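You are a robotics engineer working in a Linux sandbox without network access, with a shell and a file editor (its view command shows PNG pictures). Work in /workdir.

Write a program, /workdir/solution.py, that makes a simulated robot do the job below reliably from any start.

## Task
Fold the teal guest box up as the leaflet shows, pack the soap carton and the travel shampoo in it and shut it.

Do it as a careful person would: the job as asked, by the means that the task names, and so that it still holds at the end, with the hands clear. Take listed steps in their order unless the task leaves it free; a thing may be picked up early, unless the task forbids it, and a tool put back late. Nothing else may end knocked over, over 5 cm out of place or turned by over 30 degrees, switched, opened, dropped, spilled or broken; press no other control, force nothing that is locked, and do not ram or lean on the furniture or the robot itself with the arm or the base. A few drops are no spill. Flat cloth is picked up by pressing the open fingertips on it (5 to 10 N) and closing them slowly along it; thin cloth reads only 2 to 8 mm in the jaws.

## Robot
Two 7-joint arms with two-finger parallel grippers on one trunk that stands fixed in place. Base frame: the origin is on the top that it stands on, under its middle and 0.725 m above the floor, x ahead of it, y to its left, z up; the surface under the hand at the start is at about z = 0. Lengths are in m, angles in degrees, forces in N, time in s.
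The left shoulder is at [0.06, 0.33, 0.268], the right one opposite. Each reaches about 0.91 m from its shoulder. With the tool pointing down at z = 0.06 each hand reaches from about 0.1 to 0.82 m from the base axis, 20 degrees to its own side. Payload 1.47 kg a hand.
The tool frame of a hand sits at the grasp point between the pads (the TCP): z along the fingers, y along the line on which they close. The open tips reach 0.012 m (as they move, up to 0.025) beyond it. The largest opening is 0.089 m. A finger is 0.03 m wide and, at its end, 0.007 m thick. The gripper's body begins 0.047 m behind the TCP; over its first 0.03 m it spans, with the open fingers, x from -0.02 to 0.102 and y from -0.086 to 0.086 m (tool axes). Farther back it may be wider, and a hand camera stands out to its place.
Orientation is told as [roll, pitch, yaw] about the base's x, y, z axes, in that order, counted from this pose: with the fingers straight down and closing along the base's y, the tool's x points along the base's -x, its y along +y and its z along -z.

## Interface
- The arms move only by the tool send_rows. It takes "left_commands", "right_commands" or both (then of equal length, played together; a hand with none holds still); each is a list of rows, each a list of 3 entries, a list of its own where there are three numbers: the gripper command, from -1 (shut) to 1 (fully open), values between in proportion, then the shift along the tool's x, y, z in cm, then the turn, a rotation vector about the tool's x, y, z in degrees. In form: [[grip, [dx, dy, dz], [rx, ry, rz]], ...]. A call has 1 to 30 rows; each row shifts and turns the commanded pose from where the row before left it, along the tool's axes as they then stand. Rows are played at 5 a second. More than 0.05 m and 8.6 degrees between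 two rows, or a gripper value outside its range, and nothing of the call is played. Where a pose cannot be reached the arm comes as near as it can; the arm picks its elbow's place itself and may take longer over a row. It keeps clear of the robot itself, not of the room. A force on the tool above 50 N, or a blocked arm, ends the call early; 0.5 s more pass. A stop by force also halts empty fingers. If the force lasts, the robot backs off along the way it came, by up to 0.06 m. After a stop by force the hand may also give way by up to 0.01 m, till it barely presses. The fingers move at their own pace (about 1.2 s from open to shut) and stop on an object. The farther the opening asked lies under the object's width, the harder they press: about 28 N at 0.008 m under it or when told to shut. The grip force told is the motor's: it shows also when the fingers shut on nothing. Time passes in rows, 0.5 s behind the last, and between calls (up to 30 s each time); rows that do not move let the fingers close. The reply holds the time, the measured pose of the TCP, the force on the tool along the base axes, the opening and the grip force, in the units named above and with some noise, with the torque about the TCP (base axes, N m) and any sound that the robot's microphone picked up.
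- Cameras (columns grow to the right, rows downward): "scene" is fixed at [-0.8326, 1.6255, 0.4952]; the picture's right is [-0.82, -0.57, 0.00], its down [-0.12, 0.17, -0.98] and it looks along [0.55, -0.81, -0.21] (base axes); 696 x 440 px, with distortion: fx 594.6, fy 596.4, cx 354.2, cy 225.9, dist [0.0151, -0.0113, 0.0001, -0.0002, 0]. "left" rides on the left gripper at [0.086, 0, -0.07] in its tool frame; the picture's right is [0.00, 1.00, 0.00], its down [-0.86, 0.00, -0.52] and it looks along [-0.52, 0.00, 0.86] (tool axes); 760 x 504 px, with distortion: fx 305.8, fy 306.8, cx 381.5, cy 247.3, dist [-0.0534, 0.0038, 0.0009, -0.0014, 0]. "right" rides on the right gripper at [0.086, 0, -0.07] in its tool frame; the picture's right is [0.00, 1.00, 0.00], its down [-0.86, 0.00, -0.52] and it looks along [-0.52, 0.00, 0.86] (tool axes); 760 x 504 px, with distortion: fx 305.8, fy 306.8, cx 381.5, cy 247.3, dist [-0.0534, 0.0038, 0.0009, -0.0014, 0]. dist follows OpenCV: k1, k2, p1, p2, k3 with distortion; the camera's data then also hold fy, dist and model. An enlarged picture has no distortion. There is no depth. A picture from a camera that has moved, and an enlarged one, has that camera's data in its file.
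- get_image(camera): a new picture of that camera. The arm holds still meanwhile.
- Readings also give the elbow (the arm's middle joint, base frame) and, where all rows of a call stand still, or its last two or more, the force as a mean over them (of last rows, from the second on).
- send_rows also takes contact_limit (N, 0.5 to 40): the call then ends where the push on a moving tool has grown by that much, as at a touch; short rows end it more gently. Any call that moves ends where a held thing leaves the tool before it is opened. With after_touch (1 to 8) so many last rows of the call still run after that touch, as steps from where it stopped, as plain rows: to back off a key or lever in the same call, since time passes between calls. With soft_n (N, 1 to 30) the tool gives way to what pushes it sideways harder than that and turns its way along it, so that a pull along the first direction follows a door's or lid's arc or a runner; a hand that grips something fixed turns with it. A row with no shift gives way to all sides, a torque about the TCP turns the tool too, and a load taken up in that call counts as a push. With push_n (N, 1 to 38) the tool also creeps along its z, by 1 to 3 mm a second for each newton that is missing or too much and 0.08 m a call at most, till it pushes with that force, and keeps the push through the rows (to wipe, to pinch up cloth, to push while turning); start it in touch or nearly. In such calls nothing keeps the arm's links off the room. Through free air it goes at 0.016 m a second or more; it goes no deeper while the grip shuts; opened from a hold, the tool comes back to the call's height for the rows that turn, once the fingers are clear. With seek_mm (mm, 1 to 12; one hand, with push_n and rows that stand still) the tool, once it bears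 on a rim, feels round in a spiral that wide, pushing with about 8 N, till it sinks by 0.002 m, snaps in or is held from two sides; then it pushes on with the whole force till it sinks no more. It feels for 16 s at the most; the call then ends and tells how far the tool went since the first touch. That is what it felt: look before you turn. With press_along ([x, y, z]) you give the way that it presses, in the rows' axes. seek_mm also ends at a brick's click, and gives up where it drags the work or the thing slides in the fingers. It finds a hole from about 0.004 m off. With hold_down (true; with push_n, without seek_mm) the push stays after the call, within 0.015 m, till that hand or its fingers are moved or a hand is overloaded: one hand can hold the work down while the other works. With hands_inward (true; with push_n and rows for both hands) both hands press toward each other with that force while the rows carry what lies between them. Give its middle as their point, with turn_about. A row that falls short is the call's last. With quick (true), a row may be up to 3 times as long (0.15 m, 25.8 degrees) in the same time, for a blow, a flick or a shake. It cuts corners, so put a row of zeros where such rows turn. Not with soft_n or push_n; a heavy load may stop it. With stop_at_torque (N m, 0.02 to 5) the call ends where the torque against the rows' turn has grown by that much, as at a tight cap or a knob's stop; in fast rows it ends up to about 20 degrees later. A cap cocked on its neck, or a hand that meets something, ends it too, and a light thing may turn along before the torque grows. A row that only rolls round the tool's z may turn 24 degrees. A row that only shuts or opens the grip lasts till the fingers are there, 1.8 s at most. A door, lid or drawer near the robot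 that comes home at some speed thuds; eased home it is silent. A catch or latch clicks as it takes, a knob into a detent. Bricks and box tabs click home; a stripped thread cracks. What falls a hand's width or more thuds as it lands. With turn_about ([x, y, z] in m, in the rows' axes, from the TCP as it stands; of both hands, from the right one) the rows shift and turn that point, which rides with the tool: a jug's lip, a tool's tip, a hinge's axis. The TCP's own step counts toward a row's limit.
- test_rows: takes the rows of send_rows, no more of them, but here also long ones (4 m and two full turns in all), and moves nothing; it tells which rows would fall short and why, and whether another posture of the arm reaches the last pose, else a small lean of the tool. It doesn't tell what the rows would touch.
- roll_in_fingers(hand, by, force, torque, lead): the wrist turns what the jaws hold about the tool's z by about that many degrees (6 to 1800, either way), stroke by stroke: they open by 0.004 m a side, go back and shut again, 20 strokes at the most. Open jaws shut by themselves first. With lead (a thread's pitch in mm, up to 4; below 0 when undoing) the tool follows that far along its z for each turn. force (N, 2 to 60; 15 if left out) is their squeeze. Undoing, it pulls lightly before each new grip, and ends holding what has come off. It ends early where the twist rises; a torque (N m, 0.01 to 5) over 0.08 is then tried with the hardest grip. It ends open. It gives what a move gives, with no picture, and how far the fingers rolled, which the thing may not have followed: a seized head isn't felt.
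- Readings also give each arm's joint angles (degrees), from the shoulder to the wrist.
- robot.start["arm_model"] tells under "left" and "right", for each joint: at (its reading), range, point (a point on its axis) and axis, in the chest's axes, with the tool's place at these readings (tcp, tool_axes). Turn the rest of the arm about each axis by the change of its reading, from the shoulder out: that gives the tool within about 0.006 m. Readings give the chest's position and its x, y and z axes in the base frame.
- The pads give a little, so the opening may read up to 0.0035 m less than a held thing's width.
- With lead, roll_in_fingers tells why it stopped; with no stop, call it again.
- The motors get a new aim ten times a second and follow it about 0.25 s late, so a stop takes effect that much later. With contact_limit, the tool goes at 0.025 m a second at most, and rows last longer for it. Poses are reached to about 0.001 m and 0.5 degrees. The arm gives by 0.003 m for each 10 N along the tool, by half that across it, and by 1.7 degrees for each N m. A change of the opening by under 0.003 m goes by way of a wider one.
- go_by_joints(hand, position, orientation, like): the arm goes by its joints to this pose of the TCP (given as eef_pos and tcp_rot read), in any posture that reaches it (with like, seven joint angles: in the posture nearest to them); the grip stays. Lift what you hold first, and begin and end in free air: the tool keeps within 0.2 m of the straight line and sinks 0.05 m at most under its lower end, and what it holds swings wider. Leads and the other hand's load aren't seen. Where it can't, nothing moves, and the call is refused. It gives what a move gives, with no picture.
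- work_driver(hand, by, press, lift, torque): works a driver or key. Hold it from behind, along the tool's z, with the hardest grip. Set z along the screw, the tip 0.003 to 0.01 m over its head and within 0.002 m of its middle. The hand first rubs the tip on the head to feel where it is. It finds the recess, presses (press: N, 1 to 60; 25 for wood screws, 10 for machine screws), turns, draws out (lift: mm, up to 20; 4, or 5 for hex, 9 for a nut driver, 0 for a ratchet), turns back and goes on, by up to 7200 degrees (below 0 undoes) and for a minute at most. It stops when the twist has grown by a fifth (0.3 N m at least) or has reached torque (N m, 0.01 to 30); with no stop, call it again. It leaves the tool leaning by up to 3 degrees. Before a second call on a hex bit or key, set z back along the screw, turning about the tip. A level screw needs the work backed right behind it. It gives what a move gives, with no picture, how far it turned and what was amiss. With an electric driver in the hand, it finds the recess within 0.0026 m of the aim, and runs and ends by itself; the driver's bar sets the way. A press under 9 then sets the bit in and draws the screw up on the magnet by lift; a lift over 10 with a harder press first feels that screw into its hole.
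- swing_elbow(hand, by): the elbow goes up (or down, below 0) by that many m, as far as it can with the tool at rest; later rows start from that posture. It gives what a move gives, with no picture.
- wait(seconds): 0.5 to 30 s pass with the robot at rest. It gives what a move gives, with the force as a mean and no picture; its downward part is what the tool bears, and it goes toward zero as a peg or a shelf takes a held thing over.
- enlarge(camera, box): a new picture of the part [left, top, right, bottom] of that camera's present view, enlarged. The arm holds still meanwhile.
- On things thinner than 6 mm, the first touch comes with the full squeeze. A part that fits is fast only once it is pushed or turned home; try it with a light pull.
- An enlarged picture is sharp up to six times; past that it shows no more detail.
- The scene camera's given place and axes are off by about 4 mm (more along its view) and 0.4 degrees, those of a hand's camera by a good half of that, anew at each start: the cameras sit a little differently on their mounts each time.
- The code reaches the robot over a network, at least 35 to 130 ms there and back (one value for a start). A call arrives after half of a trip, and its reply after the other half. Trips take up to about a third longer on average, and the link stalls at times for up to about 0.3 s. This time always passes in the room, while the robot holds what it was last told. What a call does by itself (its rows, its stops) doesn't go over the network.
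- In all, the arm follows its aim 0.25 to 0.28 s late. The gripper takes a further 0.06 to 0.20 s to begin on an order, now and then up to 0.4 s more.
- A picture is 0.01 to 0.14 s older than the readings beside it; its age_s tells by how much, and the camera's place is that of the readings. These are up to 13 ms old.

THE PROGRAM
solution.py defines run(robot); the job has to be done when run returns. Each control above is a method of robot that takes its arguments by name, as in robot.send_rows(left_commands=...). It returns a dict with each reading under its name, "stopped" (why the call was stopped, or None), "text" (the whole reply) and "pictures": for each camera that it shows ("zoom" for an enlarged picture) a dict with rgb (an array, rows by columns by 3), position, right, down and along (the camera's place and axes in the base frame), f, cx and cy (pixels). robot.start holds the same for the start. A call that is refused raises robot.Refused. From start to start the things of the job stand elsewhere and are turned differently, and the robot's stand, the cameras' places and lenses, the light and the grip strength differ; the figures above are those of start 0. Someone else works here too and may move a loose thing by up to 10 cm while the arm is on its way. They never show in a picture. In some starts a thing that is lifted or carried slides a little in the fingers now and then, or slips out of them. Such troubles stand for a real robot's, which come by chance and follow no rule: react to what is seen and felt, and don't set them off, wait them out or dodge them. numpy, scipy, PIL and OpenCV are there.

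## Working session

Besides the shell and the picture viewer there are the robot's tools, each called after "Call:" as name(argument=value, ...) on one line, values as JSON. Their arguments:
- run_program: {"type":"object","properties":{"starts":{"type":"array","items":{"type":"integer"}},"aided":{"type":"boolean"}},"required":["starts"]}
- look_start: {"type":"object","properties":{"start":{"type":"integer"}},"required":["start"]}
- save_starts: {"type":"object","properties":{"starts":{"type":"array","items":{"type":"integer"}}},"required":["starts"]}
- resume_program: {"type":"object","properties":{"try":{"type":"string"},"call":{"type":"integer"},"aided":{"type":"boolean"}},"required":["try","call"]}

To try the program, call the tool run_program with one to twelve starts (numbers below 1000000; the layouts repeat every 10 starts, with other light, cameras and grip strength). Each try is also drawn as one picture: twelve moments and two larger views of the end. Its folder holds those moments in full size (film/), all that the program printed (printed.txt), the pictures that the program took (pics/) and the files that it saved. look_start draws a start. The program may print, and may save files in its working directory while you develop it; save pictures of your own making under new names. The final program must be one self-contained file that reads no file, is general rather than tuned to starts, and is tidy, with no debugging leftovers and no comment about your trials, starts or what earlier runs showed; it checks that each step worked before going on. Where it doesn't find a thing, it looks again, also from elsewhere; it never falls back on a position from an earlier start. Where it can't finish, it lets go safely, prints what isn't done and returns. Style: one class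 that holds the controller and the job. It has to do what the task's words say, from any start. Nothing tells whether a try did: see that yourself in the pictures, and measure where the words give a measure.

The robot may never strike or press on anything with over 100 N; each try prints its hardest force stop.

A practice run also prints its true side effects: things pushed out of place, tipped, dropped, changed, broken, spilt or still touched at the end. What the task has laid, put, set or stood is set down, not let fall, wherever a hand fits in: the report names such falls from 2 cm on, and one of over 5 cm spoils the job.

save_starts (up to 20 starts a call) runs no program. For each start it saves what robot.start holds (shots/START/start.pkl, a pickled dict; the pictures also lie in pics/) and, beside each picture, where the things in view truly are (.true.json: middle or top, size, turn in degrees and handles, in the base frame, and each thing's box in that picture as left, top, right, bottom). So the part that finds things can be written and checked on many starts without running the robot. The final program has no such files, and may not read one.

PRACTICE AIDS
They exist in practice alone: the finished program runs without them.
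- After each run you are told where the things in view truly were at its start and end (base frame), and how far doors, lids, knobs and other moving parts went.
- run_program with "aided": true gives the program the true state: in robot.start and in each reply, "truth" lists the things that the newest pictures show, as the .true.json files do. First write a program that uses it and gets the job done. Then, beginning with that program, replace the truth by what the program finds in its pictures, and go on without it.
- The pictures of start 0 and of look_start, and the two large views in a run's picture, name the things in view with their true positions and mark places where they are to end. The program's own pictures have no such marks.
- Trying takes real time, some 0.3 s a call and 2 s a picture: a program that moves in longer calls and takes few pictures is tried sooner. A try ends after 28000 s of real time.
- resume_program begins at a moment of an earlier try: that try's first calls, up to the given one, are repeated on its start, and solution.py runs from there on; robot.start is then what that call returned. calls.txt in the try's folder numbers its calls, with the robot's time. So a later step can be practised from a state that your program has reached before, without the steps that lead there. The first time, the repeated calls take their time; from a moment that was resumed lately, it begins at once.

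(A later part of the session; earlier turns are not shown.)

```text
truly, at the start (base frame, m): teal guest box middle [0.128, -0.163, 0.001], turned -92.0 degrees; soap carton middle [0.096, 0.171, 0.012], turned 100.0 degrees; teal guest box inside top [0.132, -0.163, 0.002], turned -92.0 degrees; travel shampoo middle [0.166, -0.51, 0.011], turned -158.0 degrees; leaflet middle [0.517, -0.159, 0.133], turned -93.0 degrees; teal guest box tuck flap middle [0.385, -0.173, 0.001], turned to -0.0 degrees (shut 90.0, open 0.0); teal guest box left lid wing middle [0.307, -0.066, 0.001], turned to 0.0 degrees (shut 90.0, open 0.0); teal guest box lid middle [0.301, -0.17, 0.001], turned to -0.0 degrees (shut 90.0, open 0.0); teal guest box left back ear middle [0.218, -0.052, 0.001], turned to 0.0 degrees (shut 90.0, open 0.0); teal guest box right lid wing middle [0.299, -0.274, 0.001], turned to 0.0 degrees (shut 90.0, open 0.0); teal guest box back wall middle [0.215, -0.167, 0.001], turned to -0.0 degrees (shut 90.0, open 0.0); teal guest box right back ear middle [0.209, -0.281, 0.001], turned to 0.0 degrees (shut 90.0, open 0.0); teal guest box left outer wall middle [0.132, -0.043, 0.001], turned to -0.0 degrees (shut 90.0, open 0.0); teal guest box left wall top middle [0.134, -0.012, 0.001], turned to 0.0 degrees (shut 90.0, open 0.0); teal guest box left inner wall middle [0.135, 0.019, 0.001], turned to 0.0 degrees (shut 90.0, open 0.0)
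truly, at the end (base frame, m): teal guest box middle [0.271, -0.115, 0.001], turned 5.0 degrees; teal guest box lid middle [0.271, -0.11, 0.057], turned to 95.9 degrees (shut 90.0, open 0.0); teal guest box back wall middle [0.266, -0.055, 0.03], turned to 86.2 degrees (shut 90.0, open 0.0); teal guest box right wall top middle [0.36, -0.108, 0.059], turned to 86.6 degrees (shut 90.0, open 0.0); teal guest box front wall middle [0.276, -0.175, 0.03], turned to 87.5 degrees (shut 90.0, open 0.0); teal guest box tuck flap middle [0.276, -0.17, 0.029], turned to 83.2 degrees (shut 90.0, open 0.0); teal guest box right back ear middle [0.357, -0.074, 0.03], turned to 89.5 degrees (shut 90.0, open 0.0); teal guest box right lid wing middle [0.353, -0.105, 0.035], turned to 90.4 degrees (shut 90.0, open 0.0); teal guest box right inner wall middle [0.357, -0.108, 0.031], turned to 92.7 degrees (shut 90.0, open 0.0); teal guest box left wall top middle [0.183, -0.123, 0.059], turned to 86.8 degrees (shut 90.0, open 0.0); teal guest box right outer wall middle [0.362, -0.108, 0.03], turned to 89.5 degrees (shut 90.0, open 0.0); teal guest box left lid wing middle [0.189, -0.118, 0.035], turned to 90.3 degrees (shut 90.0, open 0.0); teal guest box left inner wall middle [0.186, -0.122, 0.031], turned to 92.5 degrees (shut 90.0, open 0.0); teal guest box left outer wall middle [0.18, -0.123, 0.03], turned to 89.5 degrees (shut 90.0, open 0.0); leaflet middle [0.517, -0.159, 0.133], turned -93.0 degrees
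truly, parts that move: teal guest box tuck flap turns from 90 (shut) to 0 (open) degrees: -0 at the start, -1.3 to 105.9 on the way, 83.2 at the end; teal guest box left lid wing turns from 90 (shut) to 0 (open) degrees: 0 at the start, 0 to 172 on the way, 90.3 at the end; teal guest box lid turns from 90 (shut) to 0 (open) degrees: -0 at the start, -49.3 to 95.9 on the way, 95.9 at the end; teal guest box left back ear turns from 90 (shut) to 0 (open) degrees: 0 at the start, 0 to 159.1 on the way, 89.5 at the end; teal guest box right lid wing turns from 90 (shut) to 0 (open) degrees: 0 at the start, 0 to 172 on the way, 90.4 at the end; teal guest box back wall turns from 90 (shut) to 0 (open) degrees: -0 at the start, -0.4 to 88.9 on the way, 86.2 at the end; teal guest box right back ear turns from 90 (shut) to 0 (open) degrees: 0 at the start, 0 to 162.4 on the way, 89.5 at the end; teal guest box left outer wall turns from 90 (shut) to 0 (open) degrees: -0 at the start, -0 to 91.4 on the way, 89.5 at the end
Looking again: the right arm did not get where it was sent.
The box is folded, packed and shut.

start 1004: the program ran to its end; ended at 662 s after 384 calls; force stops 1, the hardest at 50 N; side effects: none; picture: runs/051_start1004/film.png
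truly, at the start (base frame, m): teal guest box middle [0.18, 0.03, 0.001], turned 27.0 degrees; soap carton middle [0.208, 0.438, 0.012], turned -126.0 degrees; teal guest box inside top [0.178, 0.033, 0.002], turned 27.0 degrees; teal guest box right front ear middle [0.32, 0.004, 0.001], turned to -0.0 degrees (shut 90.0, open 0.0); teal guest box right inner wall middle [0.342, 0.111, 0.001], turned to 0.0 degrees (shut 90.0, open 0.0); teal guest box right wall top middle [0.315, 0.098, 0.001], turned to 0.0 degrees (shut 90.0, open 0.0); teal guest box right outer wall middle [0.287, 0.084, 0.001], turned to -0.0 degrees (shut 90.0, open 0.0); leaflet middle [0.454, 0.299, 0.133], turned -80.0 degrees; teal guest box front wall middle [0.219, -0.048, 0.001], turned to 0.0 degrees (shut 90.0, open 0.0); teal guest box right back ear middle [0.243, 0.158, 0.001], turned to 0.0 degrees (shut 90.0, open 0.0); teal guest box back wall middle [0.14, 0.108, 0.001], turned to -0.0 degrees (shut 90.0, open 0.0); teal guest box right lid wing middle [0.194, 0.234, 0.001], turned to 0.0 degrees (shut 90.0, open 0.0)
truly, at the end (base frame, m): teal guest box middle [0.269, 0.117, 0.001], turned 176.0 degrees; teal guest box lid middle [0.269, 0.113, 0.057], turned to 94.3 degrees (shut 90.0, open 0.0); teal guest box back wall middle [0.265, 0.057, 0.03], turned to 87.7 degrees (shut 90.0, open 0.0); teal guest box left wall top middle [0.358, 0.111, 0.059], turned to 87.8 degrees (shut 90.0, open 0.0); leaflet middle [0.454, 0.299, 0.133], turned -80.0 degrees; teal guest box front wall middle [0.273, 0.177, 0.03], turned to 87.5 degrees (shut 90.0, open 0.0); teal guest box tuck flap middle [0.273, 0.172, 0.029], turned to 84.9 degrees (shut 90.0, open 0.0); teal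 guest box left back ear middle [0.355, 0.077, 0.029], turned to 89.5 degrees (shut 90.0, open 0.0); teal guest box left lid wing middle [0.351, 0.109, 0.035], turned to 90.4 degrees (shut 90.0, open 0.0); teal guest box left inner wall middle [0.355, 0.111, 0.031], turned to 91.5 degrees (shut 90.0, open 0.0); teal guest box left outer wall middle [0.36, 0.111, 0.03], turned to 89.5 degrees (shut 90.0, open 0.0); teal guest box right wall top middle [0.181, 0.123, 0.059], turned to 89.4 degrees (shut 90.0, open 0.0); teal guest box right lid wing middle [0.187, 0.12, 0.035], turned to 90.5 degrees (shut 90.0, open 0.0); teal guest box right inner wall middle [0.184, 0.123, 0.031], turned to 89.9 degrees (shut 90.0, open 0.0); teal guest box right outer wall middle [0.178, 0.123, 0.03], turned to 89.5 degrees (shut 90.0, open 0.0)
truly, parts that move: teal guest box right front ear turns from 90 (shut) to 0 (open) degrees: -0 at the start, -12.3 to 168.8 on the way, 89.5 at the end; teal guest box right inner wall turns from 90 (shut) to 0 (open) degrees: 0 at the start, -1.7 to 106.8 on the way, 89.9 at the end; teal guest box right wall top turns from 90 (shut) to 0 (open) degrees: 0 at the start, -3.6 to 102.2 on the way, 89.4 at the end; teal guest box right outer wall turns from 90 (shut) to 0 (open) degrees: -0 at the start, -0.1 to 92.4 on the way, 89.5 at the end; teal guest box front wall turns from 90 (shut) to 0 (open) degrees: 0 at the start, -0.1 to 155.5 on the way, 87.5 at the end; teal guest box right back ear turns from 90 (shut) to 0 (open) degrees: 0 at the start, 0 to 162.7 on the way, 89.5 at the end; teal guest box back wall turns from 90 (shut) to 0 (open) degrees: -0 at the start, -0.1 to 88.9 on the way, 87.7 at the end; teal guest box right lid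 wing turns from 90 (shut) to 0 (open) degrees: 0 at the start, 0 to 172 on the way, 90.5 at the end
The box is folded, packed and shut.

start 1005: the program ran to its end; ended at 770 s after 428 calls; force stops 1, the hardest at 50 N; side effects: none; picture: runs/051_start1005/film.png
truly, at the start (base frame, m): teal guest box middle [0.153, -0.119, 0.001], turned -97.0 degrees; soap carton middle [0.199, -0.556, 0.012], turned -81.0 degrees; teal guest box inside top [0.157, -0.12, 0.002], turned -97.0 degrees; travel shampoo middle [0.109, 0.173, 0.011], turned 95.0 degrees; teal guest box left lid wing middle [0.341, -0.039, 0.001], turned to 0.0 degrees (shut 90.0, open 0.0); teal guest box tuck flap middle [0.408, -0.153, 0.001], turned to -0.0 degrees (shut 90.0, open 0.0); teal guest box lid middle [0.325, -0.142, 0.001], turned to -0.0 degrees (shut 90.0, open 0.0); teal guest box left back ear middle [0.253, -0.017, 0.001], turned to 0.0 degrees (shut 90.0, open 0.0); teal guest box back wall middle [0.24, -0.131, 0.001], turned to -0.0 degrees (shut 90.0, open 0.0); teal guest box right lid wing middle [0.314, -0.245, 0.001], turned to 0.0 degrees (shut 90.0, open 0.0); teal guest box left outer wall middle [0.168, 0.0, 0.001], turned to -0.0 degrees (shut 90.0, open 0.0); teal guest box left wall top middle [0.172, 0.031, 0.001], turned to 0.0 degrees (shut 90.0, open 0.0); teal guest box left inner wall middle [0.176, 0.061, 0.001], turned to 0.0 degrees (shut 90.0, open 0.0); teal guest box right back ear middle [0.223, -0.244, 0.001], turned to 0.0 degrees (shut 90.0, open 0.0)
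truly, at the end (base frame, m): teal guest box middle [0.273, -0.117, 0.001], turned 4.0 degrees; teal guest box lid middle [0.273, -0.112, 0.057], turned to 95.3 degrees (shut 90.0, open 0.0); teal guest box back wall middle [0.27, -0.057, 0.03], turned to 86.7 degrees (shut 90.0, open 0.0); teal guest box right wall top middle [0.362, -0.111, 0.059], turned to 87.8 degrees (shut 90.0, open 0.0); teal guest box front wall middle [0.277, -0.176, 0.03], turned to 87.4 degrees (shut 90.0, open 0.0); teal guest box tuck flap middle [0.277, -0.171, 0.029], turned to 83.8 degrees (shut 90.0, open 0.0); teal guest box right back ear middle [0.36, -0.077, 0.03], turned to 89.5 degrees (shut 90.0, open 0.0); teal guest box right lid wing middle [0.355, -0.108, 0.035], turned to 90.0 degrees (shut 90.0, open 0.0); teal guest box left wall top middle [0.185, -0.122, 0.059], turned to 87.1 degrees (shut 90.0, open 0.0); teal guest box right inner wall middle [0.359, -0.111, 0.031], turned to 91.4 degrees (shut 90.0, open 0.0); teal guest box right outer wall middle [0.364, -0.111, 0.03], turned to 89.5 degrees (shut 90.0, open 0.0); teal guest box left inner wall middle [0.188, -0.122, 0.031], turned to 92.2 degrees (shut 90.0, open 0.0); teal guest box left outer wall middle [0.182, -0.122, 0.03], turned to 89.5 degrees (shut 90.0, open 0.0)
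truly, parts that move: teal guest box left lid wing turns from 90 (shut) to 0 (open) degrees: 0 at the start, 0 to 172 on the way, 91 at the end; teal guest box tuck flap turns from 90 (shut) to 0 (open) degrees: -0 at the start, -1.3 to 105.4 on the way, 83.8 at the end; teal guest box lid turns from 90 (shut) to 0 (open) degrees: -0 at the start, -48.8 to 95.3 on the way, 95.3 at the end; teal guest box left back ear turns from 90 (shut) to 0 (open) degrees: 0 at the start, 0 to 159.1 on the way, 89.5 at the end; teal guest box back wall turns from 90 (shut) to 0 (open) degrees: -0 at the start, -0.5 to 88.8 on the way, 86.7 at the end; teal guest box right lid wing turns from 90 (shut) to 0 (open) degrees: 0 at the start, 0 to 172 on the way, 90 at the end; teal guest box left outer wall turns from 90 (shut) to 0 (open) degrees: -0 at the start, -0.1 to 91.2 on the way, 89.5 at the end; teal guest box left wall top turns from 90 (shut) to 0 (open) degrees: 0 at the start, -3.5 to 98.6 on the way, 87.1 at the end
The box is folded, packed and shut.

start 1006: the program ran to its end; ended at 723 s after 400 calls; force stops 0; side effects: none; picture: runs/051_start1006/film.png
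truly, at the start (base frame, m): teal guest box middle [0.191, -0.068, 0.001], turned 137.0 degrees; soap carton middle [0.174, 0.212, 0.012], turned 38.0 degrees; teal guest box inside top [0.188, -0.071, 0.002], turned 137.0 degrees; travel shampoo middle [0.064, -0.527, 0.011], turned 125.0 degrees; leaflet middle [0.515, -0.14, 0.133], turned -94.0 degrees; teal guest box left front ear middle [0.333, -0.082, 0.001], turned to -0.0 degrees (shut 90.0, open 0.0); teal guest box front wall middle [0.25, -0.004, 0.001], turned to 0.0 degrees (shut 90.0, open 0.0); teal guest box left wall top middle [0.302, -0.171, 0.001], turned to 0.0 degrees (shut 90.0, open 0.0); teal guest box left inner wall middle [0.325, -0.192, 0.001], turned to 0.0 degrees (shut 90.0, open 0.0); teal guest box left outer wall middle [0.279, -0.15, 0.001], turned to -0.0 degrees (shut 90.0, open 0.0); teal guest box right front ear middle [0.165, 0.072, 0.001], turned to -0.0 degrees (shut 90.0, open 0.0); teal guest box left back ear middle [0.216, -0.209, 0.001], turned to 0.0 degrees (shut 90.0, open 0.0)
truly, at the end (base frame, m): teal guest box middle [0.272, -0.116, 0.001], turned 4.0 degrees; teal guest box lid middle [0.271, -0.113, 0.057], turned to 94.1 degrees (shut 90.0, open 0.0); teal guest box back wall middle [0.268, -0.057, 0.03], turned to 87.9 degrees (shut 90.0, open 0.0); teal guest box right wall top middle [0.36, -0.11, 0.059], turned to 88.1 degrees (shut 90.0, open 0.0); teal guest box front wall middle [0.275, -0.175, 0.03], turned to 87.9 degrees (shut 90.0, open 0.0); teal guest box tuck flap middle [0.275, -0.171, 0.029], turned to 85.1 degrees (shut 90.0, open 0.0); teal guest box right back ear middle [0.358, -0.077, 0.029], turned to 89.5 degrees (shut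 90.0, open 0.0); teal guest box right lid wing middle [0.354, -0.109, 0.035], turned to 90.6 degrees (shut 90.0, open 0.0); teal guest box right inner wall middle [0.357, -0.111, 0.031], turned to 91.2 degrees (shut 90.0, open 0.0); teal guest box left wall top middle [0.183, -0.122, 0.059], turned to 87.4 degrees (shut 90.0, open 0.0); teal guest box right outer wall middle [0.363, -0.11, 0.03], turned to 89.5 degrees (shut 90.0, open 0.0); teal guest box left lid wing middle [0.189, -0.119, 0.035], turned to 90.2 degrees (shut 90.0, open 0.0); teal guest box left inner wall middle [0.186, -0.121, 0.031], turned to 91.9 degrees (shut 90.0, open 0.0); teal guest box left outer wall middle [0.181, -0.122, 0.03], turned to 89.5 degrees (shut 90.0, open 0.0); leaflet middle [0.515, -0.14, 0.133], turned -94.0 degrees
truly, parts that move: teal guest box left front ear turns from 90 (shut) to 0 (open) degrees: -0 at the start, -72.2 to 170.3 on the way, 89.5 at the end; teal guest box front wall turns from 90 (shut) to 0 (open) degrees: 0 at the start, 0 to 162.9 on the way, 87.9 at the end; teal guest box left wall top turns from 90 (shut) to 0 (open) degrees: 0 at the start, -3.4 to 96.2 on the way, 87.4 at the end; teal guest box left inner wall turns from 90 (shut) to 0 (open) degrees: 0 at the start, 0 to 106.4 on the way, 91.9 at the end; teal guest box left outer wall turns from 90 (shut) to 0 (open) degrees: -0 at the start, -0 to 90.5 on the way, 89.5 at the end; teal guest box right front ear turns from 90 (shut) to 0 (open) degrees: -0 at the start, -72.2 to 164.8 on the way, 89.5 at the end; teal guest box left back ear turns from 90 (shut) to 0 (open) degrees: 0 at the start, 0 to 161.9 on the way, 89.5 at the end; teal guest box right outer wall turns from 90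 (shut) to 0 (open) degrees: -0 at the start, -0.1 to 91.4 on the way, 89.5 at the end
The box is folded, packed and shut.

start 1007: the program ran to its end; ended at 683 s after 393 calls; force stops 0; side effects: none; picture: runs/051_start1007/film.png
truly, at the start (base frame, m): teal guest box middle [0.161, -0.031, 0.001], turned 97.0 degrees; soap carton middle [0.205, -0.251, 0.014], turned 101.0 degrees; teal guest box inside top [0.157, -0.031, 0.002], turned 97.0 degrees; travel shampoo middle [0.242, 0.413, 0.011], turned 156.0 degrees; teal guest box left front ear middle [0.26, -0.134, 0.001], turned to -0.0 degrees (shut 90.0, open 0.0); teal guest box front wall middle [0.248, -0.021, 0.001], turned to 0.0 degrees (shut 90.0, open 0.0); teal guest box right front ear middle [0.233, 0.093, 0.001], turned to -0.0 degrees (shut 90.0, open 0.0); teal guest box left outer wall middle [0.175, -0.15, 0.001], turned to 0.0 degrees (shut 90.0, open 0.0); teal guest box left wall top middle [0.178, -0.181, 0.001], turned to -0.0 degrees (shut 90.0, open 0.0); teal guest box left inner wall middle [0.182, -0.212, 0.001], turned to -0.0 degrees (shut 90.0, open 0.0); teal guest box right inner wall middle [0.14, 0.15, 0.001], turned to -0.0 degrees (shut 90.0, open 0.0); teal guest box right wall top middle [0.144, 0.119, 0.001], turned to -0.0 degrees (shut 90.0, open 0.0); teal guest box right outer wall middle [0.147, 0.088, 0.001], turned to -0.0 degrees (shut 90.0, open 0.0); teal guest box left back ear middle [0.089, -0.154, 0.001], turned to -0.0 degrees (shut 90.0, open 0.0)
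truly, at the end (base frame, m): teal guest box middle [0.267, 0.116, 0.001], turned 175.0 degrees; teal guest box lid middle [0.267, 0.113, 0.057], turned to 94.4 degrees (shut 90.0, open 0.0); teal guest box back wall middle [0.262, 0.057, 0.03], turned to 87.7 degrees (shut 90.0, open 0.0); teal guest box left wall top middle [0.356, 0.11, 0.059], turned to 88.7 degrees (shut 90.0, open 0.0); teal guest box front wall middle [0.272, 0.176, 0.03], turned to 87.7 degrees (shut 90.0, open 0.0); teal guest box tuck flap middle [0.271, 0.171, 0.029], turned to 84.8 degrees (shut 90.0, open 0.0); teal guest box left back ear middle [0.353, 0.076, 0.029], turned to 89.5 degrees (shut 90.0, open 0.0); teal guest box left lid wing middle [0.349, 0.108, 0.035], turned to 90.2 degrees (shut 90.0, open 0.0); teal guest box left inner wall middle [0.353, 0.11, 0.031], turned to 90.6 degrees (shut 90.0, open 0.0); teal guest box left outer wall middle [0.358, 0.109, 0.03], turned to 89.5 degrees (shut 90.0, open 0.0); teal guest box right wall top middle [0.179, 0.123, 0.059], turned to 89.5 degrees (shut 90.0, open 0.0); teal guest box right inner wall middle [0.182, 0.123, 0.031], turned to 89.8 degrees (shut 90.0, open 0.0); teal guest box right outer wall middle [0.176, 0.124, 0.03], turned to 89.5 degrees (shut 90.0, open 0.0)
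truly, parts that move: teal guest box left front ear turns from 90 (shut) to 0 (open) degrees: -0 at the start, -72.1 to 168.6 on the way, 89.5 at the end; teal guest box front wall turns from 90 (shut) to 0 (open) degrees: 0 at the start, 0 to 162.2 on the way, 87.7 at the end; teal guest box right front ear turns from 90 (shut) to 0 (open) degrees: -0 at the start, -72.1 to 166.5 on the way, 89.5 at the end; teal guest box left outer wall turns from 90 (shut) to 0 (open) degrees: 0 at the start, 0 to 90.5 on the way, 89.5 at the end; teal guest box left wall top turns from 90 (shut) to 0 (open) degrees: -0 at the start, -3.7 to 97.6 on the way, 88.7 at the end; teal guest box left inner wall turns from 90 (shut) to 0 (open) degrees: -0 at the start, -0 to 106 on the way, 90.6 at the end; teal guest box right inner wall turns from 90 (shut) to 0 (open) degrees: -0 at the start, -1.6 to 105.8 on the way, 89.8 at the end; teal guest box right wall top turns from 90 (shut) to 0 (open) degrees: -0 at the start, -3.8 to 101.2 on the way, 89.5 at the end
The box is folded, packed and shut.

start 1008: the program ran to its end; ended at 774 s after 431 calls; force stops 0; side effects: none; picture: runs/051_start1008/film.png
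truly, at the start (base frame, m): teal guest box middle [0.112, -0.145, 0.001], turned -95.0 degrees; teal guest box inside top [0.116, -0.146, 0.002], turned -95.0 degrees; travel shampoo middle [0.197, -0.367, 0.011], turned 52.0 degrees; leaflet middle [0.514, -0.021, 0.133], turned -83.0 degrees; teal guest box left lid wing middle [0.296, -0.057, 0.001], turned to 0.0 degrees (shut 90.0, open 0.0); teal guest box tuck flap middle [0.368, -0.169, 0.001], turned to -0.0 degrees (shut 90.0, open 0.0); teal guest box lid middle [0.285, -0.161, 0.001], turned to -0.0 degrees (shut 90.0, open 0.0); teal guest box left back ear middle [0.208, -0.039, 0.001], turned to 0.0 degrees (shut 90.0, open 0.0); teal guest box back wall middle [0.199, -0.153, 0.001], turned to -0.0 degrees (shut 90.0, open 0.0); teal guest box right lid wing middle [0.277, -0.265, 0.001], turned to 0.0 degrees (shut 90.0, open 0.0); teal guest box left inner wall middle [0.128, 0.036, 0.001], turned to 0.0 degrees (shut 90.0, open 0.0); teal guest box left wall top middle [0.125, 0.006, 0.001], turned to 0.0 degrees (shut 90.0, open 0.0); teal guest box left outer wall middle [0.123, -0.026, 0.001], turned to -0.0 degrees (shut 90.0, open 0.0)
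truly, at the end (base frame, m): teal guest box middle [0.27, -0.116, 0.001], turned 3.0 degrees; teal guest box lid middle [0.269, -0.113, 0.057], turned to 94.2 degrees (shut 90.0, open 0.0); teal guest box back wall middle [0.267, -0.056, 0.03], turned to 87.9 degrees (shut 90.0, open 0.0); teal guest box right wall top middle [0.358, -0.111, 0.059], turned to 86.9 degrees (shut 90.0, open 0.0); teal guest box front wall middle [0.273, -0.176, 0.03], turned to 86.9 degrees (shut 90.0, open 0.0); teal guest box tuck flap middle [0.272, -0.171, 0.029], turned to 85.0 degrees (shut 90.0, open 0.0); teal guest box right back ear middle [0.356, -0.078, 0.029], turned to 89.5 degrees (shut 90.0, open 0.0); teal guest box right lid wing middle [0.352, -0.109, 0.035], turned to 90.7 degrees (shut 90.0, open 0.0); teal guest box right inner wall middle [0.355, -0.111, 0.031], turned to 92.3 degrees (shut 90.0, open 0.0); teal guest box left wall top middle [0.181, -0.12, 0.059], turned to 86.8 degrees (shut 90.0, open 0.0); teal guest box right outer wall middle [0.361, -0.111, 0.03], turned to 89.5 degrees (shut 90.0, open 0.0); teal guest box left lid wing middle [0.187, -0.118, 0.035], turned to 90.4 degrees (shut 90.0, open 0.0); teal guest box left inner wall middle [0.184, -0.12, 0.031], turned to 92.4 degrees (shut 90.0, open 0.0); teal guest box left outer wall middle [0.179, -0.12, 0.03], turned to 89.5 degrees (shut 90.0, open 0.0); leaflet middle [0.514, -0.021, 0.133], turned -83.0 degrees
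truly, parts that move: teal guest box left lid wing turns from 90 (shut) to 0 (open) degrees: 0 at the start, 0 to 172 on the way, 90.4 at the end; teal guest box tuck flap turns from 90 (shut) to 0 (open) degrees: -0 at the start, -1.3 to 105.2 on the way, 85 at the end; teal guest box lid turns from 90 (shut) to 0 (open) degrees: -0 at the start, -49.3 to 94.2 on the way, 94.2 at the end; teal guest box left back ear turns from 90 (shut) to 0 (open) degrees: 0 at the start, 0 to 161.3 on the way, 89.5 at the end; teal guest box back wall turns from 90 (shut) to 0 (open) degrees: -0 at the start, -0.3 to 88.8 on the way, 87.9 at the end; teal guest box right lid wing turns from 90 (shut) to 0 (open) degrees: 0 at the start, 0 to 172 on the way, 90.7 at the end; teal guest box left inner wall turns from 90 (shut) to 0 (open) degrees: 0 at the start, 0 to 107.1 on the way, 92.4 at the end; teal guest box left wall top turns from 90 (shut) to 0 (open) degrees: 0 at the start, -3.3 to 96.6 on the way, 86.8 at the end
The box is folded, packed and shut.

start 1009: the program ran to its end; ended at 725 s after 411 calls; force stops 1, the hardest at 50 N; side effects: none; picture: runs/051_start1009/film.png
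truly, at the start (base frame, m): teal guest box middle [0.213, 0.253, 0.001], turned 62.0 degrees; soap carton middle [0.031, -0.117, 0.012], turned -87.0 degrees; teal guest box inside top [0.21, 0.255, 0.002], turned 62.0 degrees; travel shampoo middle [0.007, 0.611, 0.011], turned 127.0 degrees; teal guest box front wall middle [0.29, 0.212, 0.001], turned to 0.0 degrees (shut 90.0, open 0.0); teal guest box left front ear middle [0.235, 0.112, 0.001], turned to -0.0 degrees (shut 90.0, open 0.0); teal guest box right front ear middle [0.343, 0.313, 0.001], turned to -0.0 degrees (shut 90.0, open 0.0); teal guest box left outer wall middle [0.157, 0.148, 0.001], turned to -0.0 degrees (shut 90.0, open 0.0); teal guest box left wall top middle [0.142, 0.12, 0.001], turned to 0.0 degrees (shut 90.0, open 0.0); teal guest box left inner wall middle [0.127, 0.093, 0.001], turned to 0.0 degrees (shut 90.0, open 0.0); teal guest box right outer wall middle [0.27, 0.359, 0.001], turned to -0.0 degrees (shut 90.0, open 0.0); teal guest box right wall top middle [0.285, 0.387, 0.001], turned to 0.0 degrees (shut 90.0, open 0.0); teal guest box right lid wing middle [0.108, 0.428, 0.001], turned to 0.0 degrees (shut 90.0, open 0.0)
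truly, at the end (base frame, m): teal guest box middle [0.27, 0.113, 0.001], turned 176.0 degrees; teal guest box lid middle [0.27, 0.109, 0.057], turned to 94.6 degrees (shut 90.0, open 0.0); teal guest box back wall middle [0.266, 0.053, 0.03], turned to 87.4 degrees (shut 90.0, open 0.0); teal guest box left wall top middle [0.359, 0.107, 0.059], turned to 87.9 degrees (shut 90.0, open 0.0); teal guest box front wall middle [0.275, 0.172, 0.03], turned to 89.3 degrees (shut 90.0, open 0.0); teal guest box tuck flap middle [0.274, 0.168, 0.029], turned to 84.6 degrees (shut 90.0, open 0.0); teal guest box left back ear middle [0.356, 0.073, 0.03], turned to 89.5 degrees (shut 90.0, open 0.0); teal guest box left lid wing middle [0.352, 0.105, 0.035], turned to 90.6 degrees (shut 90.0, open 0.0); teal guest box left inner wall middle [0.356, 0.107, 0.031], turned to 91.4 degrees (shut 90.0, open 0.0); teal guest box right wall top middle [0.182, 0.119, 0.059], turned to 89.8 degrees (shut 90.0, open 0.0); teal guest box left outer wall middle [0.361, 0.107, 0.03], turned to 89.5 degrees (shut 90.0, open 0.0); teal guest box right inner wall middle [0.185, 0.119, 0.031], turned to 89.5 degrees (shut 90.0, open 0.0); teal guest box right outer wall middle [0.18, 0.12, 0.03], turned to 89.5 degrees (shut 90.0, open 0.0)
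truly, parts that move: teal guest box front wall turns from 90 (shut) to 0 (open) degrees: 0 at the start, 0 to 161 on the way, 89.3 at the end; teal guest box left front ear turns from 90 (shut) to 0 (open) degrees: -0 at the start, -69.7 to 167.8 on the way, 89.5 at the end; teal guest box right front ear turns from 90 (shut) to 0 (open) degrees: -0 at the start, -69.7 to 168.2 on the way, 89.5 at the end; teal guest box left outer wall turns from 90 (shut) to 0 (open) degrees: -0 at the start, -0 to 91.3 on the way, 89.5 at the end; teal guest box left wall top turns from 90 (shut) to 0 (open) degrees: 0 at the start, -3.4 to 100.5 on the way, 87.9 at the end; teal guest box left inner wall turns from 90 (shut) to 0 (open) degrees: 0 at the start, 0 to 106.7 on the way, 91.4 at the end; teal guest box right outer wall turns from 90 (shut) to 0 (open) degrees: -0 at the start, -0 to 90.5 on the way, 89.5 at the end; teal guest box right wall top turns from 90 (shut) to 0 (open) degrees: 0 at the start, -3.7 to 100.7 on the way, 89.8 at the end
The box is folded, packed and shut.

start 1015: the program ran to its end; ended at 758 s after 409 calls; force stops 0; side effects: none; picture: runs/051_start1015/film.png
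truly, at the start (base frame, m): teal guest box middle [0.153, -0.119, 0.001], turned -97.0 degrees; soap carton middle [0.199, -0.556, 0.012], turned -81.0 degrees; teal guest box inside top [0.157, -0.12, 0.002], turned -97.0 degrees; travel shampoo middle [0.109, 0.173, 0.011], turned 95.0 degrees; teal guest box tuck flap middle [0.408, -0.153, 0.001], turned to -0.0 degrees (shut 90.0, open 0.0); teal guest box left lid wing middle [0.341, -0.039, 0.001], turned to 0.0 degrees (shut 90.0, open 0.0); teal guest box lid middle [0.325, -0.142, 0.001], turned to -0.0 degrees (shut 90.0, open 0.0); teal guest box right lid wing middle [0.314, -0.246, 0.001], turned to 0.0 degrees (shut 90.0, open 0.0); teal guest box left back ear middle [0.253, -0.017, 0.001], turned to 0.0 degrees (shut 90.0, open 0.0); teal guest box back wall middle [0.24, -0.131, 0.001], turned to -0.0 degrees (shut 90.0, open 0.0); teal guest box right back ear middle [0.223, -0.244, 0.001], turned to 0.0 degrees (shut 90.0, open 0.0); teal guest box left outer wall middle [0.168, 0.0, 0.001], turned to -0.0 degrees (shut 90.0, open 0.0); teal guest box left wall top middle [0.172, 0.031, 0.001], turned to 0.0 degrees (shut 90.0, open 0.0); teal guest box left inner wall middle [0.176, 0.061, 0.001], turned to 0.0 degrees (shut 90.0, open 0.0); teal guest box right outer wall middle [0.137, -0.238, 0.001], turned to -0.0 degrees (shut 90.0, open 0.0); teal guest box right wall top middle [0.133, -0.269, 0.001], turned to -0.0 degrees (shut 90.0, open 0.0)
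truly, at the end (base frame, m): teal guest box middle [0.271, -0.115, 0.001], turned 4.0 degrees; teal guest box lid middle [0.271, -0.111, 0.057], turned to 95.6 degrees (shut 90.0, open 0.0); teal guest box back wall middle [0.267, -0.055, 0.03], turned to 86.5 degrees (shut 90.0, open 0.0); teal guest box right wall top middle [0.36, -0.11, 0.059], turned to 88.3 degrees (shut 90.0, open 0.0); teal guest box front wall middle [0.275, -0.175, 0.03], turned to 87.4 degrees (shut 90.0, open 0.0); teal guest box tuck flap middle [0.274, -0.17, 0.029], turned to 83.5 degrees (shut 90.0, open 0.0); teal guest box right back ear middle [0.357, -0.075, 0.03], turned to 89.5 degrees (shut 90.0, open 0.0); teal guest box right lid wing middle [0.352, -0.107, 0.035], turned to 91.7 degrees (shut 90.0, open 0.0); teal guest box right inner wall middle [0.357, -0.11, 0.031], turned to 91.0 degrees (shut 90.0, open 0.0); teal guest box left wall top middle [0.182, -0.121, 0.059], turned to 89.7 degrees (shut 90.0, open 0.0); teal guest box right outer wall middle [0.362, -0.11, 0.03], turned to 89.5 degrees (shut 90.0, open 0.0); teal guest box left inner wall middle [0.185, -0.121, 0.031], turned to 89.6 degrees (shut 90.0, open 0.0); teal guest box left outer wall middle [0.18, -0.121, 0.03], turned to 89.5 degrees (shut 90.0, open 0.0)
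truly, parts that move: teal guest box tuck flap turns from 90 (shut) to 0 (open) degrees: -0 at the start, -1.3 to 106.1 on the way, 83.5 at the end; teal guest box left lid wing turns from 90 (shut) to 0 (open) degrees: 0 at the start, 0 to 172 on the way, 90.3 at the end; teal guest box lid turns from 90 (shut) to 0 (open) degrees: -0 at the start, -49.1 to 95.6 on the way, 95.6 at the end; teal guest box right lid wing turns from 90 (shut) to 0 (open) degrees: 0 at the start, 0 to 172 on the way, 91.7 at the end; teal guest box left back ear turns from 90 (shut) to 0 (open) degrees: 0 at the start, 0 to 161.7 on the way, 89.5 at the end; teal guest box back wall turns from 90 (shut) to 0 (open) degrees: -0 at the start, -0.4 to 89 on the way, 86.5 at the end; teal guest box right back ear turns from 90 (shut) to 0 (open) degrees: 0 at the start, 0 to 162.4 on the way, 89.5 at the end; teal guest box left outer wall turns from 90 (shut) to 0 (open) degrees: -0 at the start, -0 to 90.5 on the way, 89.5 at the end
The box is folded, packed and shut.

start 1019: the program ran to its end; ended at 726 s after 407 calls; force stops 0; side effects: none; picture: runs/051_start1019/film.png
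truly, at the start (base frame, m): teal guest box middle [0.213, 0.253, 0.001], turned 62.0 degrees; soap carton middle [0.031, -0.117, 0.012], turned -87.0 degrees; teal guest box inside top [0.21, 0.255, 0.002], turned 62.0 degrees; teal guest box right inner wall middle [0.299, 0.414, 0.001], turned to 0.0 degrees (shut 90.0, open 0.0); teal guest box right wall top middle [0.285, 0.387, 0.001], turned to 0.0 degrees (shut 90.0, open 0.0); teal guest box right front ear middle [0.343, 0.313, 0.001], turned to -0.0 degrees (shut 90.0, open 0.0); teal guest box right outer wall middle [0.27, 0.359, 0.001], turned to -0.0 degrees (shut 90.0, open 0.0); teal guest box right back ear middle [0.192, 0.395, 0.001], turned to 0.0 degrees (shut 90.0, open 0.0); teal guest box left front ear middle [0.235, 0.112, 0.001], turned to -0.0 degrees (shut 90.0, open 0.0); teal guest box front wall middle [0.29, 0.212, 0.001], turned to 0.0 degrees (shut 90.0, open 0.0); teal guest box right lid wing middle [0.108, 0.428, 0.001], turned to 0.0 degrees (shut 90.0, open 0.0)
truly, at the end (base frame, m): teal guest box middle [0.269, 0.113, 0.001], turned 175.0 degrees; teal guest box lid middle [0.268, 0.107, 0.057], turned to 97.2 degrees (shut 90.0, open 0.0); teal guest box back wall middle [0.264, 0.052, 0.03], turned to 84.7 degrees (shut 90.0, open 0.0); teal guest box left wall top middle [0.357, 0.106, 0.059], turned to 89.5 degrees (shut 90.0, open 0.0); teal guest box front wall middle [0.274, 0.172, 0.03], turned to 89.5 degrees (shut 90.0, open 0.0); teal guest box left back ear middle [0.354, 0.071, 0.031], turned to 89.5 degrees (shut 90.0, open 0.0); teal guest box left lid wing middle [0.351, 0.101, 0.035], turned to 90.4 degrees (shut 90.0, open 0.0); teal guest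 box tuck flap middle [0.273, 0.166, 0.029], turned to 81.7 degrees (shut 90.0, open 0.0); teal guest box left inner wall middle [0.354, 0.106, 0.031], turned to 89.8 degrees (shut 90.0, open 0.0); teal guest box left outer wall middle [0.36, 0.106, 0.03], turned to 89.5 degrees (shut 90.0, open 0.0); teal guest box right wall top middle [0.18, 0.12, 0.059], turned to 89.0 degrees (shut 90.0, open 0.0); teal guest box right back ear middle [0.178, 0.085, 0.031], turned to 89.5 degrees (shut 90.0, open 0.0); teal guest box right inner wall middle [0.183, 0.12, 0.031], turned to 90.2 degrees (shut 90.0, open 0.0); teal guest box right outer wall middle [0.178, 0.12, 0.03], turned to 89.5 degrees (shut 90.0, open 0.0)
truly, parts that move: teal guest box right inner wall turns from 90 (shut) to 0 (open) degrees: 0 at the start, 0 to 105.3 on the way, 90.2 at the end; teal guest box right wall top turns from 90 (shut) to 0 (open) degrees: 0 at the start, -3.5 to 100.4 on the way, 89 at the end; teal guest box right front ear turns from 90 (shut) to 0 (open) degrees: -0 at the start, -68.7 to 169.8 on the way, 89.5 at the end; teal guest box right outer wall turns from 90 (shut) to 0 (open) degrees: -0 at the start, -0 to 90.9 on the way, 89.5 at the end; teal guest box right back ear turns from 90 (shut) to 0 (open) degrees: 0 at the start, 0 to 164 on the way, 89.5 at the end; teal guest box left front ear turns from 90 (shut) to 0 (open) degrees: -0 at the start, -68.7 to 169.6 on the way, 89.5 at the end; teal guest box front wall turns from 90 (shut) to 0 (open) degrees: 0 at the start, 0 to 160.7 on the way, 89.5 at the end; teal guest box right lid wing turns from 90 (shut) to 0 (open) degrees: 0 at the start, -1.4 to 172 on the way, 90.5 at the end
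The box is folded, packed and shut.
```

```bash
cd /workdir; ls runs | tail -15; cmp solution.py dev/sol_final_051.txt && echo same; ls runs/051_start1001; ls runs/051_start1001/pics | tail -20; cat runs/051_start1001/printed.txt
```

```text
050_start709
050_start710
050_start714
051_start1000
051_start1001
051_start1002
051_start1003
051_start1004
051_start1005
051_start1006
051_start1007
051_start1008
051_start1009
051_start1015
051_start1019
same
calls.txt
film
film.png
pics
printed.txt
solution.py
394_left.json
394_left.png
397_left.json
397_left.png
409_right.json
409_right.png
414_right.json
414_right.png
424_left.json
424_left.png
427_left.json
427_left.png
441_right.json
441_right.png
444_left.json
444_left.png
450_left.json
450_left.png
457_left.json
457_left.png
Looking again: the shampoo has slipped from the fingers.
The box is folded, packed and shut.
```

View /workdir/runs/051_start1001/film.png

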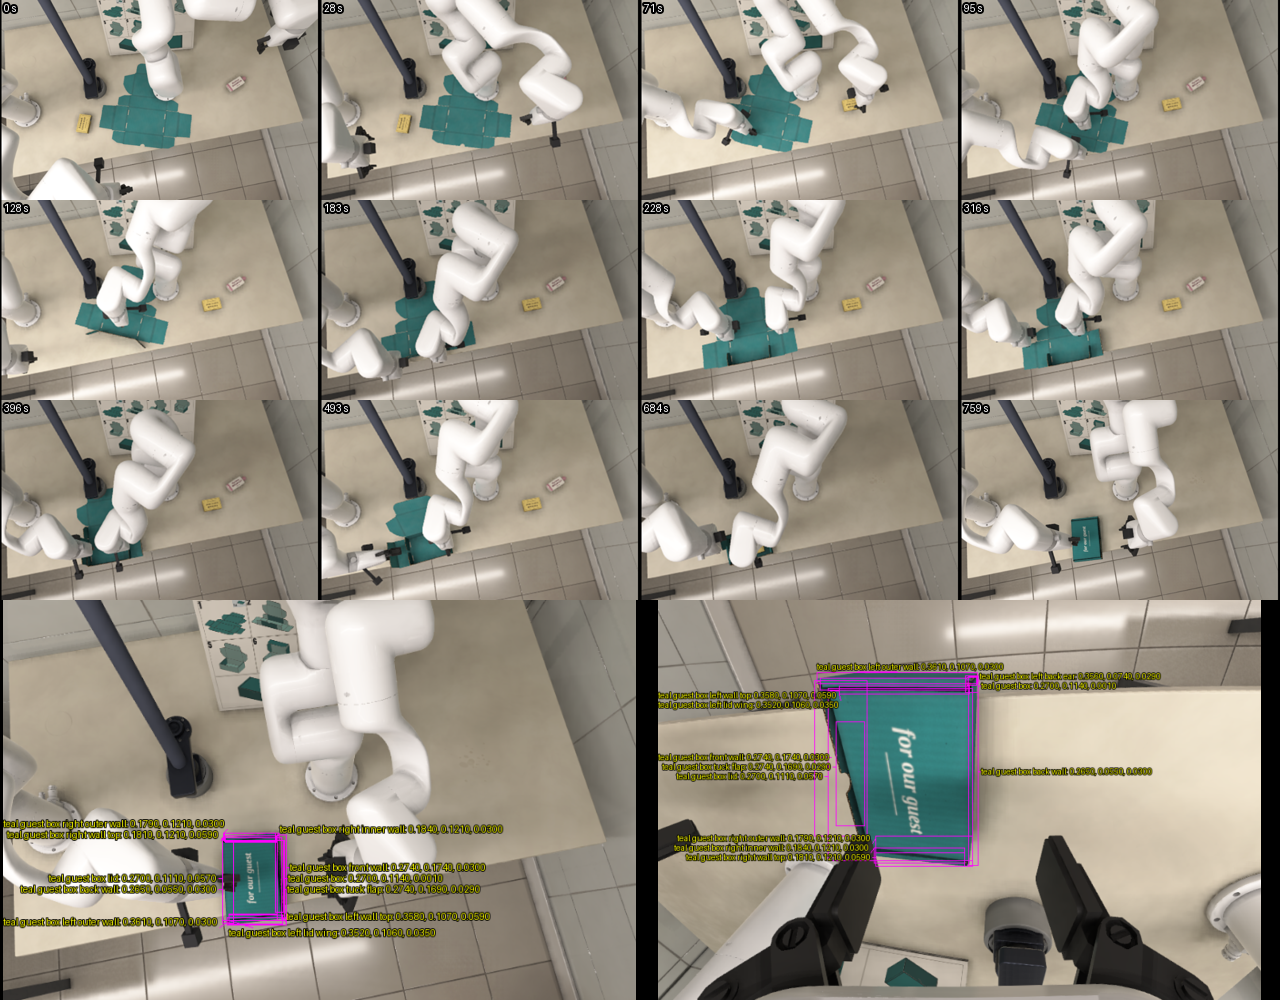

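```bash
cd /workdir; for d in runs/051_start1001 runs/051_start1000; do ls $d/pics | grep png | tail -16 | tr '\n' ' '; echo; done; grep -n "def " solution.py | sed -n 1,200p
```

```text
368_left.png 372_right.png 373_left.png 375_left.png 380_left.png 389_left.png 394_left.png 397_left.png 409_right.png 414_right.png 424_left.png 427_left.png 441_right.png 444_left.png 450_left.png 457_left.png 
442_left.png 443_right.png 447_left.png 448_right.png 455_right.png 470_right.png 476_right.png 483_left.png 496_right.png 501_right.png 512_left.png 515_left.png 529_right.png 533_left.png 538_left.png 546_left.png 
70:def draw_blank():
71:    def both_sides(half):
99:def map_blank():
107:def panel_at(points):
112:def trace_blank():
129:def hangs_on(name, other):
144:def item_parts(name, size, label):
149:    def block(xs, ys=(-0.5, 0.5), zs=(-0.5, 0.5)):
168:def turn(axis, degrees):
173:def unit(vector):
177:def heading(vector):
181:def wrap(degrees):
185:def cosd(degrees):
189:def sind(degrees):
193:def tool(camera, fingers=-Z):
200:def finger_length(gap):
205:def tcp_of(pose):
209:def lifted(pose, height):
213:def drawn_back(pose, distance):
217:def hand_outline(pose):
225:def stand_off(normal):
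231:def kind(name):
235:def springs_back_to(name, degrees):
240:    def __init__(self, robot):
261:    def measured(self, hand, gap=None):
266:    def width(self, hand):
269:    def force(self, hand):
272:    def joints(self, hand):
275:    def off_aim(self, hand):
278:    def listen(self, reply):
283:    def resync(self, hand):
289:    def roomy(self, hand):
292:    def shoulder(self, hand):
295:    def chain(self, hand, joints):
307:    def crowding(self, hand, joints):
327:    def solve(self, hand, joints, pose, steps, aside=None):
341:    def worst_crowding(self, hand, joints, poses):
350:    def wrist_angle(self, hand, pose):
355:    def best_posture(self, hand, poses):
375:    def row(last, pose):
380:    def play(self, paths, resumes=4, **options):
414:    def line(start, goals, speed=0.2, spin=40.0):
431:    def move(self, hand, *goals, speed=0.2, spin=40.0, **options):
434:    def shifted(self, hand, by):
437:    def set_gap(self, hand, gap):
442:    def rise(self, hand, height):
448:    def true_up(self, hand):
454:    def at_arms_length(self, hand, pose, least):
459:    def front_limit(self, hand):
462:    def level_path(self, hand, goal):
477:    def by_joints(self, hand, pose, posture):
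488:    def joint_route(self, hand, across, posture):
513:    def travel(self, hand, goal, height, then=()):
543:    def reachable(self, hand, pose):
548:    def park(self, hand, y=0.25):
553:    def touch_down(self, hand, floor=-0.003, speed=0.015):
560:    def press_against(self, hand, direction, most, force=6.0):
574:    def hold_down(self, hand, point, axes):
585:    def press_on(self, hand):
593:    def ease(self, hand, points):
601:    def body_clearance(self, pose):
608:    def make_room(self, hand, *points):
616:    def at(self, u, v, z=0.0):
619:    def set_frame(self, centre, yaw):
622:    def placements(self, folds):
631:    def corners(self):
636:    def swung(self, pose, name, degrees):
643:    def on_panel(self, name, point, axes=np.eye(3), folds=None):
648:    def lies_flat(self, name):
651:    def on_flat_card(self, points):
661:    def flat_spots(self):
667:    def view(self, hand):
696:    def robot_in(self, view, shape):
712:    def mounted(self, view):
717:    def project(self, view, points):
723:    def rays(self, view, pixels):
726:    def agreement(self, views, name, parts):
747:    def climb(merit, starts, steps, keep=1):
758:    def panel_frames(self, folds):
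763:    def traced(self, folds):
769:    def cover(self, views, outlines, place):
774:    def place(self):
777:    def search_box(self, views, starts, keep):
784:    def search_folds(self, views):
791:    def scan_folds(self, views, likely):
801:    def first_hits(self, eye, rays, frames, origins):
811:    def visible_edges(self, view, frames, origins):
842:    def end_of_teal(view, pixels, across, reach):
856:    def match_edges(self, view, reach):
878:    def follow_box(self, views):
888:    def fit_nearby(self, views):
893:    def find_box(self, views):
920:    def doubt(self, name):
926:    def fit_box(self, views, doubt, mount_doubt):
931:        def state():
956:    def colour_spots(self, views, name):
968:    def paleness(self, views, size, frame, centre):
980:    def item_colour(self, views, name, size, label, frame, centre):
984:    def fit_item(self, views, name, size, label, starts):
986:        def cover(place, views=views):
1002:    def find_item(self, views, name, share=1.0):
1020:    def slid_in_fingers(self, view, name, cap):
1024:        def cover(slide):
1034:    def look(self, view):
1047:    def confirm(self, hand):
1051:    def check_box(self, hand):
1059:    def check_item(self, hand, name):
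1069:    def clear_height(self):
1073:    def overview(self, hand):
1079:    def survey(self):
1098:    def drag(self, shift):
1122:    def levering_hand(self, name):
1126:    def crease(self, name):
1134:    def levering_spots(self, name):
1140:    def first_handle(self):
1158:    def holding_spot(self, name):
1163:    def pin_for(self, name):
1168:    def pusher_poses(self, name, places):
1182:    def pushing_path(self, name, angle):
1196:    def lever(self, hand, name):
1210:    def fold_flap(self, name, angle):
1235:    def stays_up(self, name):
1238:    def crease_once(self, name, fold):
1245:    def crease_till_it_stays(self, name, fold, x):
1247:        def step():
1255:    def pinch(self, hand, pose, then=(), gap=0.05):
1263:    def grip_card(self, hand):
1270:    def let_go(self, hand, gap=0.035, flap=None):
1277:    def resting_lean(self, name):
1280:    def carried_poses(self, grasp, centre, yaw):
1297:    def handle_grasps(self, name):
1304:    def carry(self, name, x):
1327:    def stands_at(self, x, within=0.012):
1331:    def raise_a_handle(self):
1343:    def crease_front_wall(self):
1346:    def bring_to(self, x, within=0.012):
1349:    def front_grasp(self, side):
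1352:    def sweep_front_ear(self, name, angle):
1377:    def crease_front_ears(self):
1381:    def inner_grasp(self, side, reach, outer, height, tilt=0.0, gap=0.0):
1387:    def crease_rim(self, side):
1415:    def side_angle(self, side):
1419:    def crease_rim_till_it_stays(self, side):
1423:    def crease_side_flaps(self):
1430:    def ear_grasp(self, side, wall, lean, camera):
1436:    def raise_back(self, side):
1452:    def straddle(self, side, outer, lean, gap):
1458:    def side_grasp(self, side, gap):
1462:    def roll_side(self, side):
1484:    def stroke_down(self, side):
1496:    def sprang_back(self, side):
1506:    def press_rim(self, side):
1513:    def tabs_heard(self, side):
1516:    def rolled_over(self, side):
1519:    def press_home(self, side):
1527:    def note_locked(self, side):
1532:    def lock_side(self, side):
1544:    def mend(self, side):
1558:    def lock_walls(self):
1573:    def set_up_walls(self):
1578:    def item_grasp(self, name, camera, lean):
1588:    def easiest_grasp(self, name):
1614:    def grasp_in_box(self, name):
1624:    def pick(self, name, way):
1647:    def check_held(self):
1654:    def bring_over(self, pose, height):
1662:    def release(self):
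1677:    def put_aside(self):
1699:    def out_of_the_way(self, name):
1703:    def clear_place(self):
1704:        def move_away(name):
1711:    def place_in_box(self, name):
1716:    def put_in_box(self):
1721:        def over(height, slid=0.0):
1736:    def pack(self):
1738:        def pack_one(name):
1755:    def lid_lean(self):
1759:    def leaning(self, lean, tuck=0.0):
1762:    def tuck_grasp(self, side, lean=HELD, tuck=0.0):
1767:    def take_lid(self, side):
1782:    def sweep_wing(self, name, angle):
1802:    def crease_wing(self, side):
1807:    def crease_lid_flaps(self):
1835:    def ready_to_shut(self):
1839:    def prepare_lid(self):
1842:    def lid_presser(self, lean):
1849:    def from_the_front(self, point):
1854:    def shut_lid(self):
1882:    def check_lid(self, hand):
1896:    def close_box(self):
1901:    def repeat(self, action, done, trouble, tries=3):
1919:    def hands_off(self):
1941:    def find_things(self):
1949:    def do(self):
1969:def run(robot):
```

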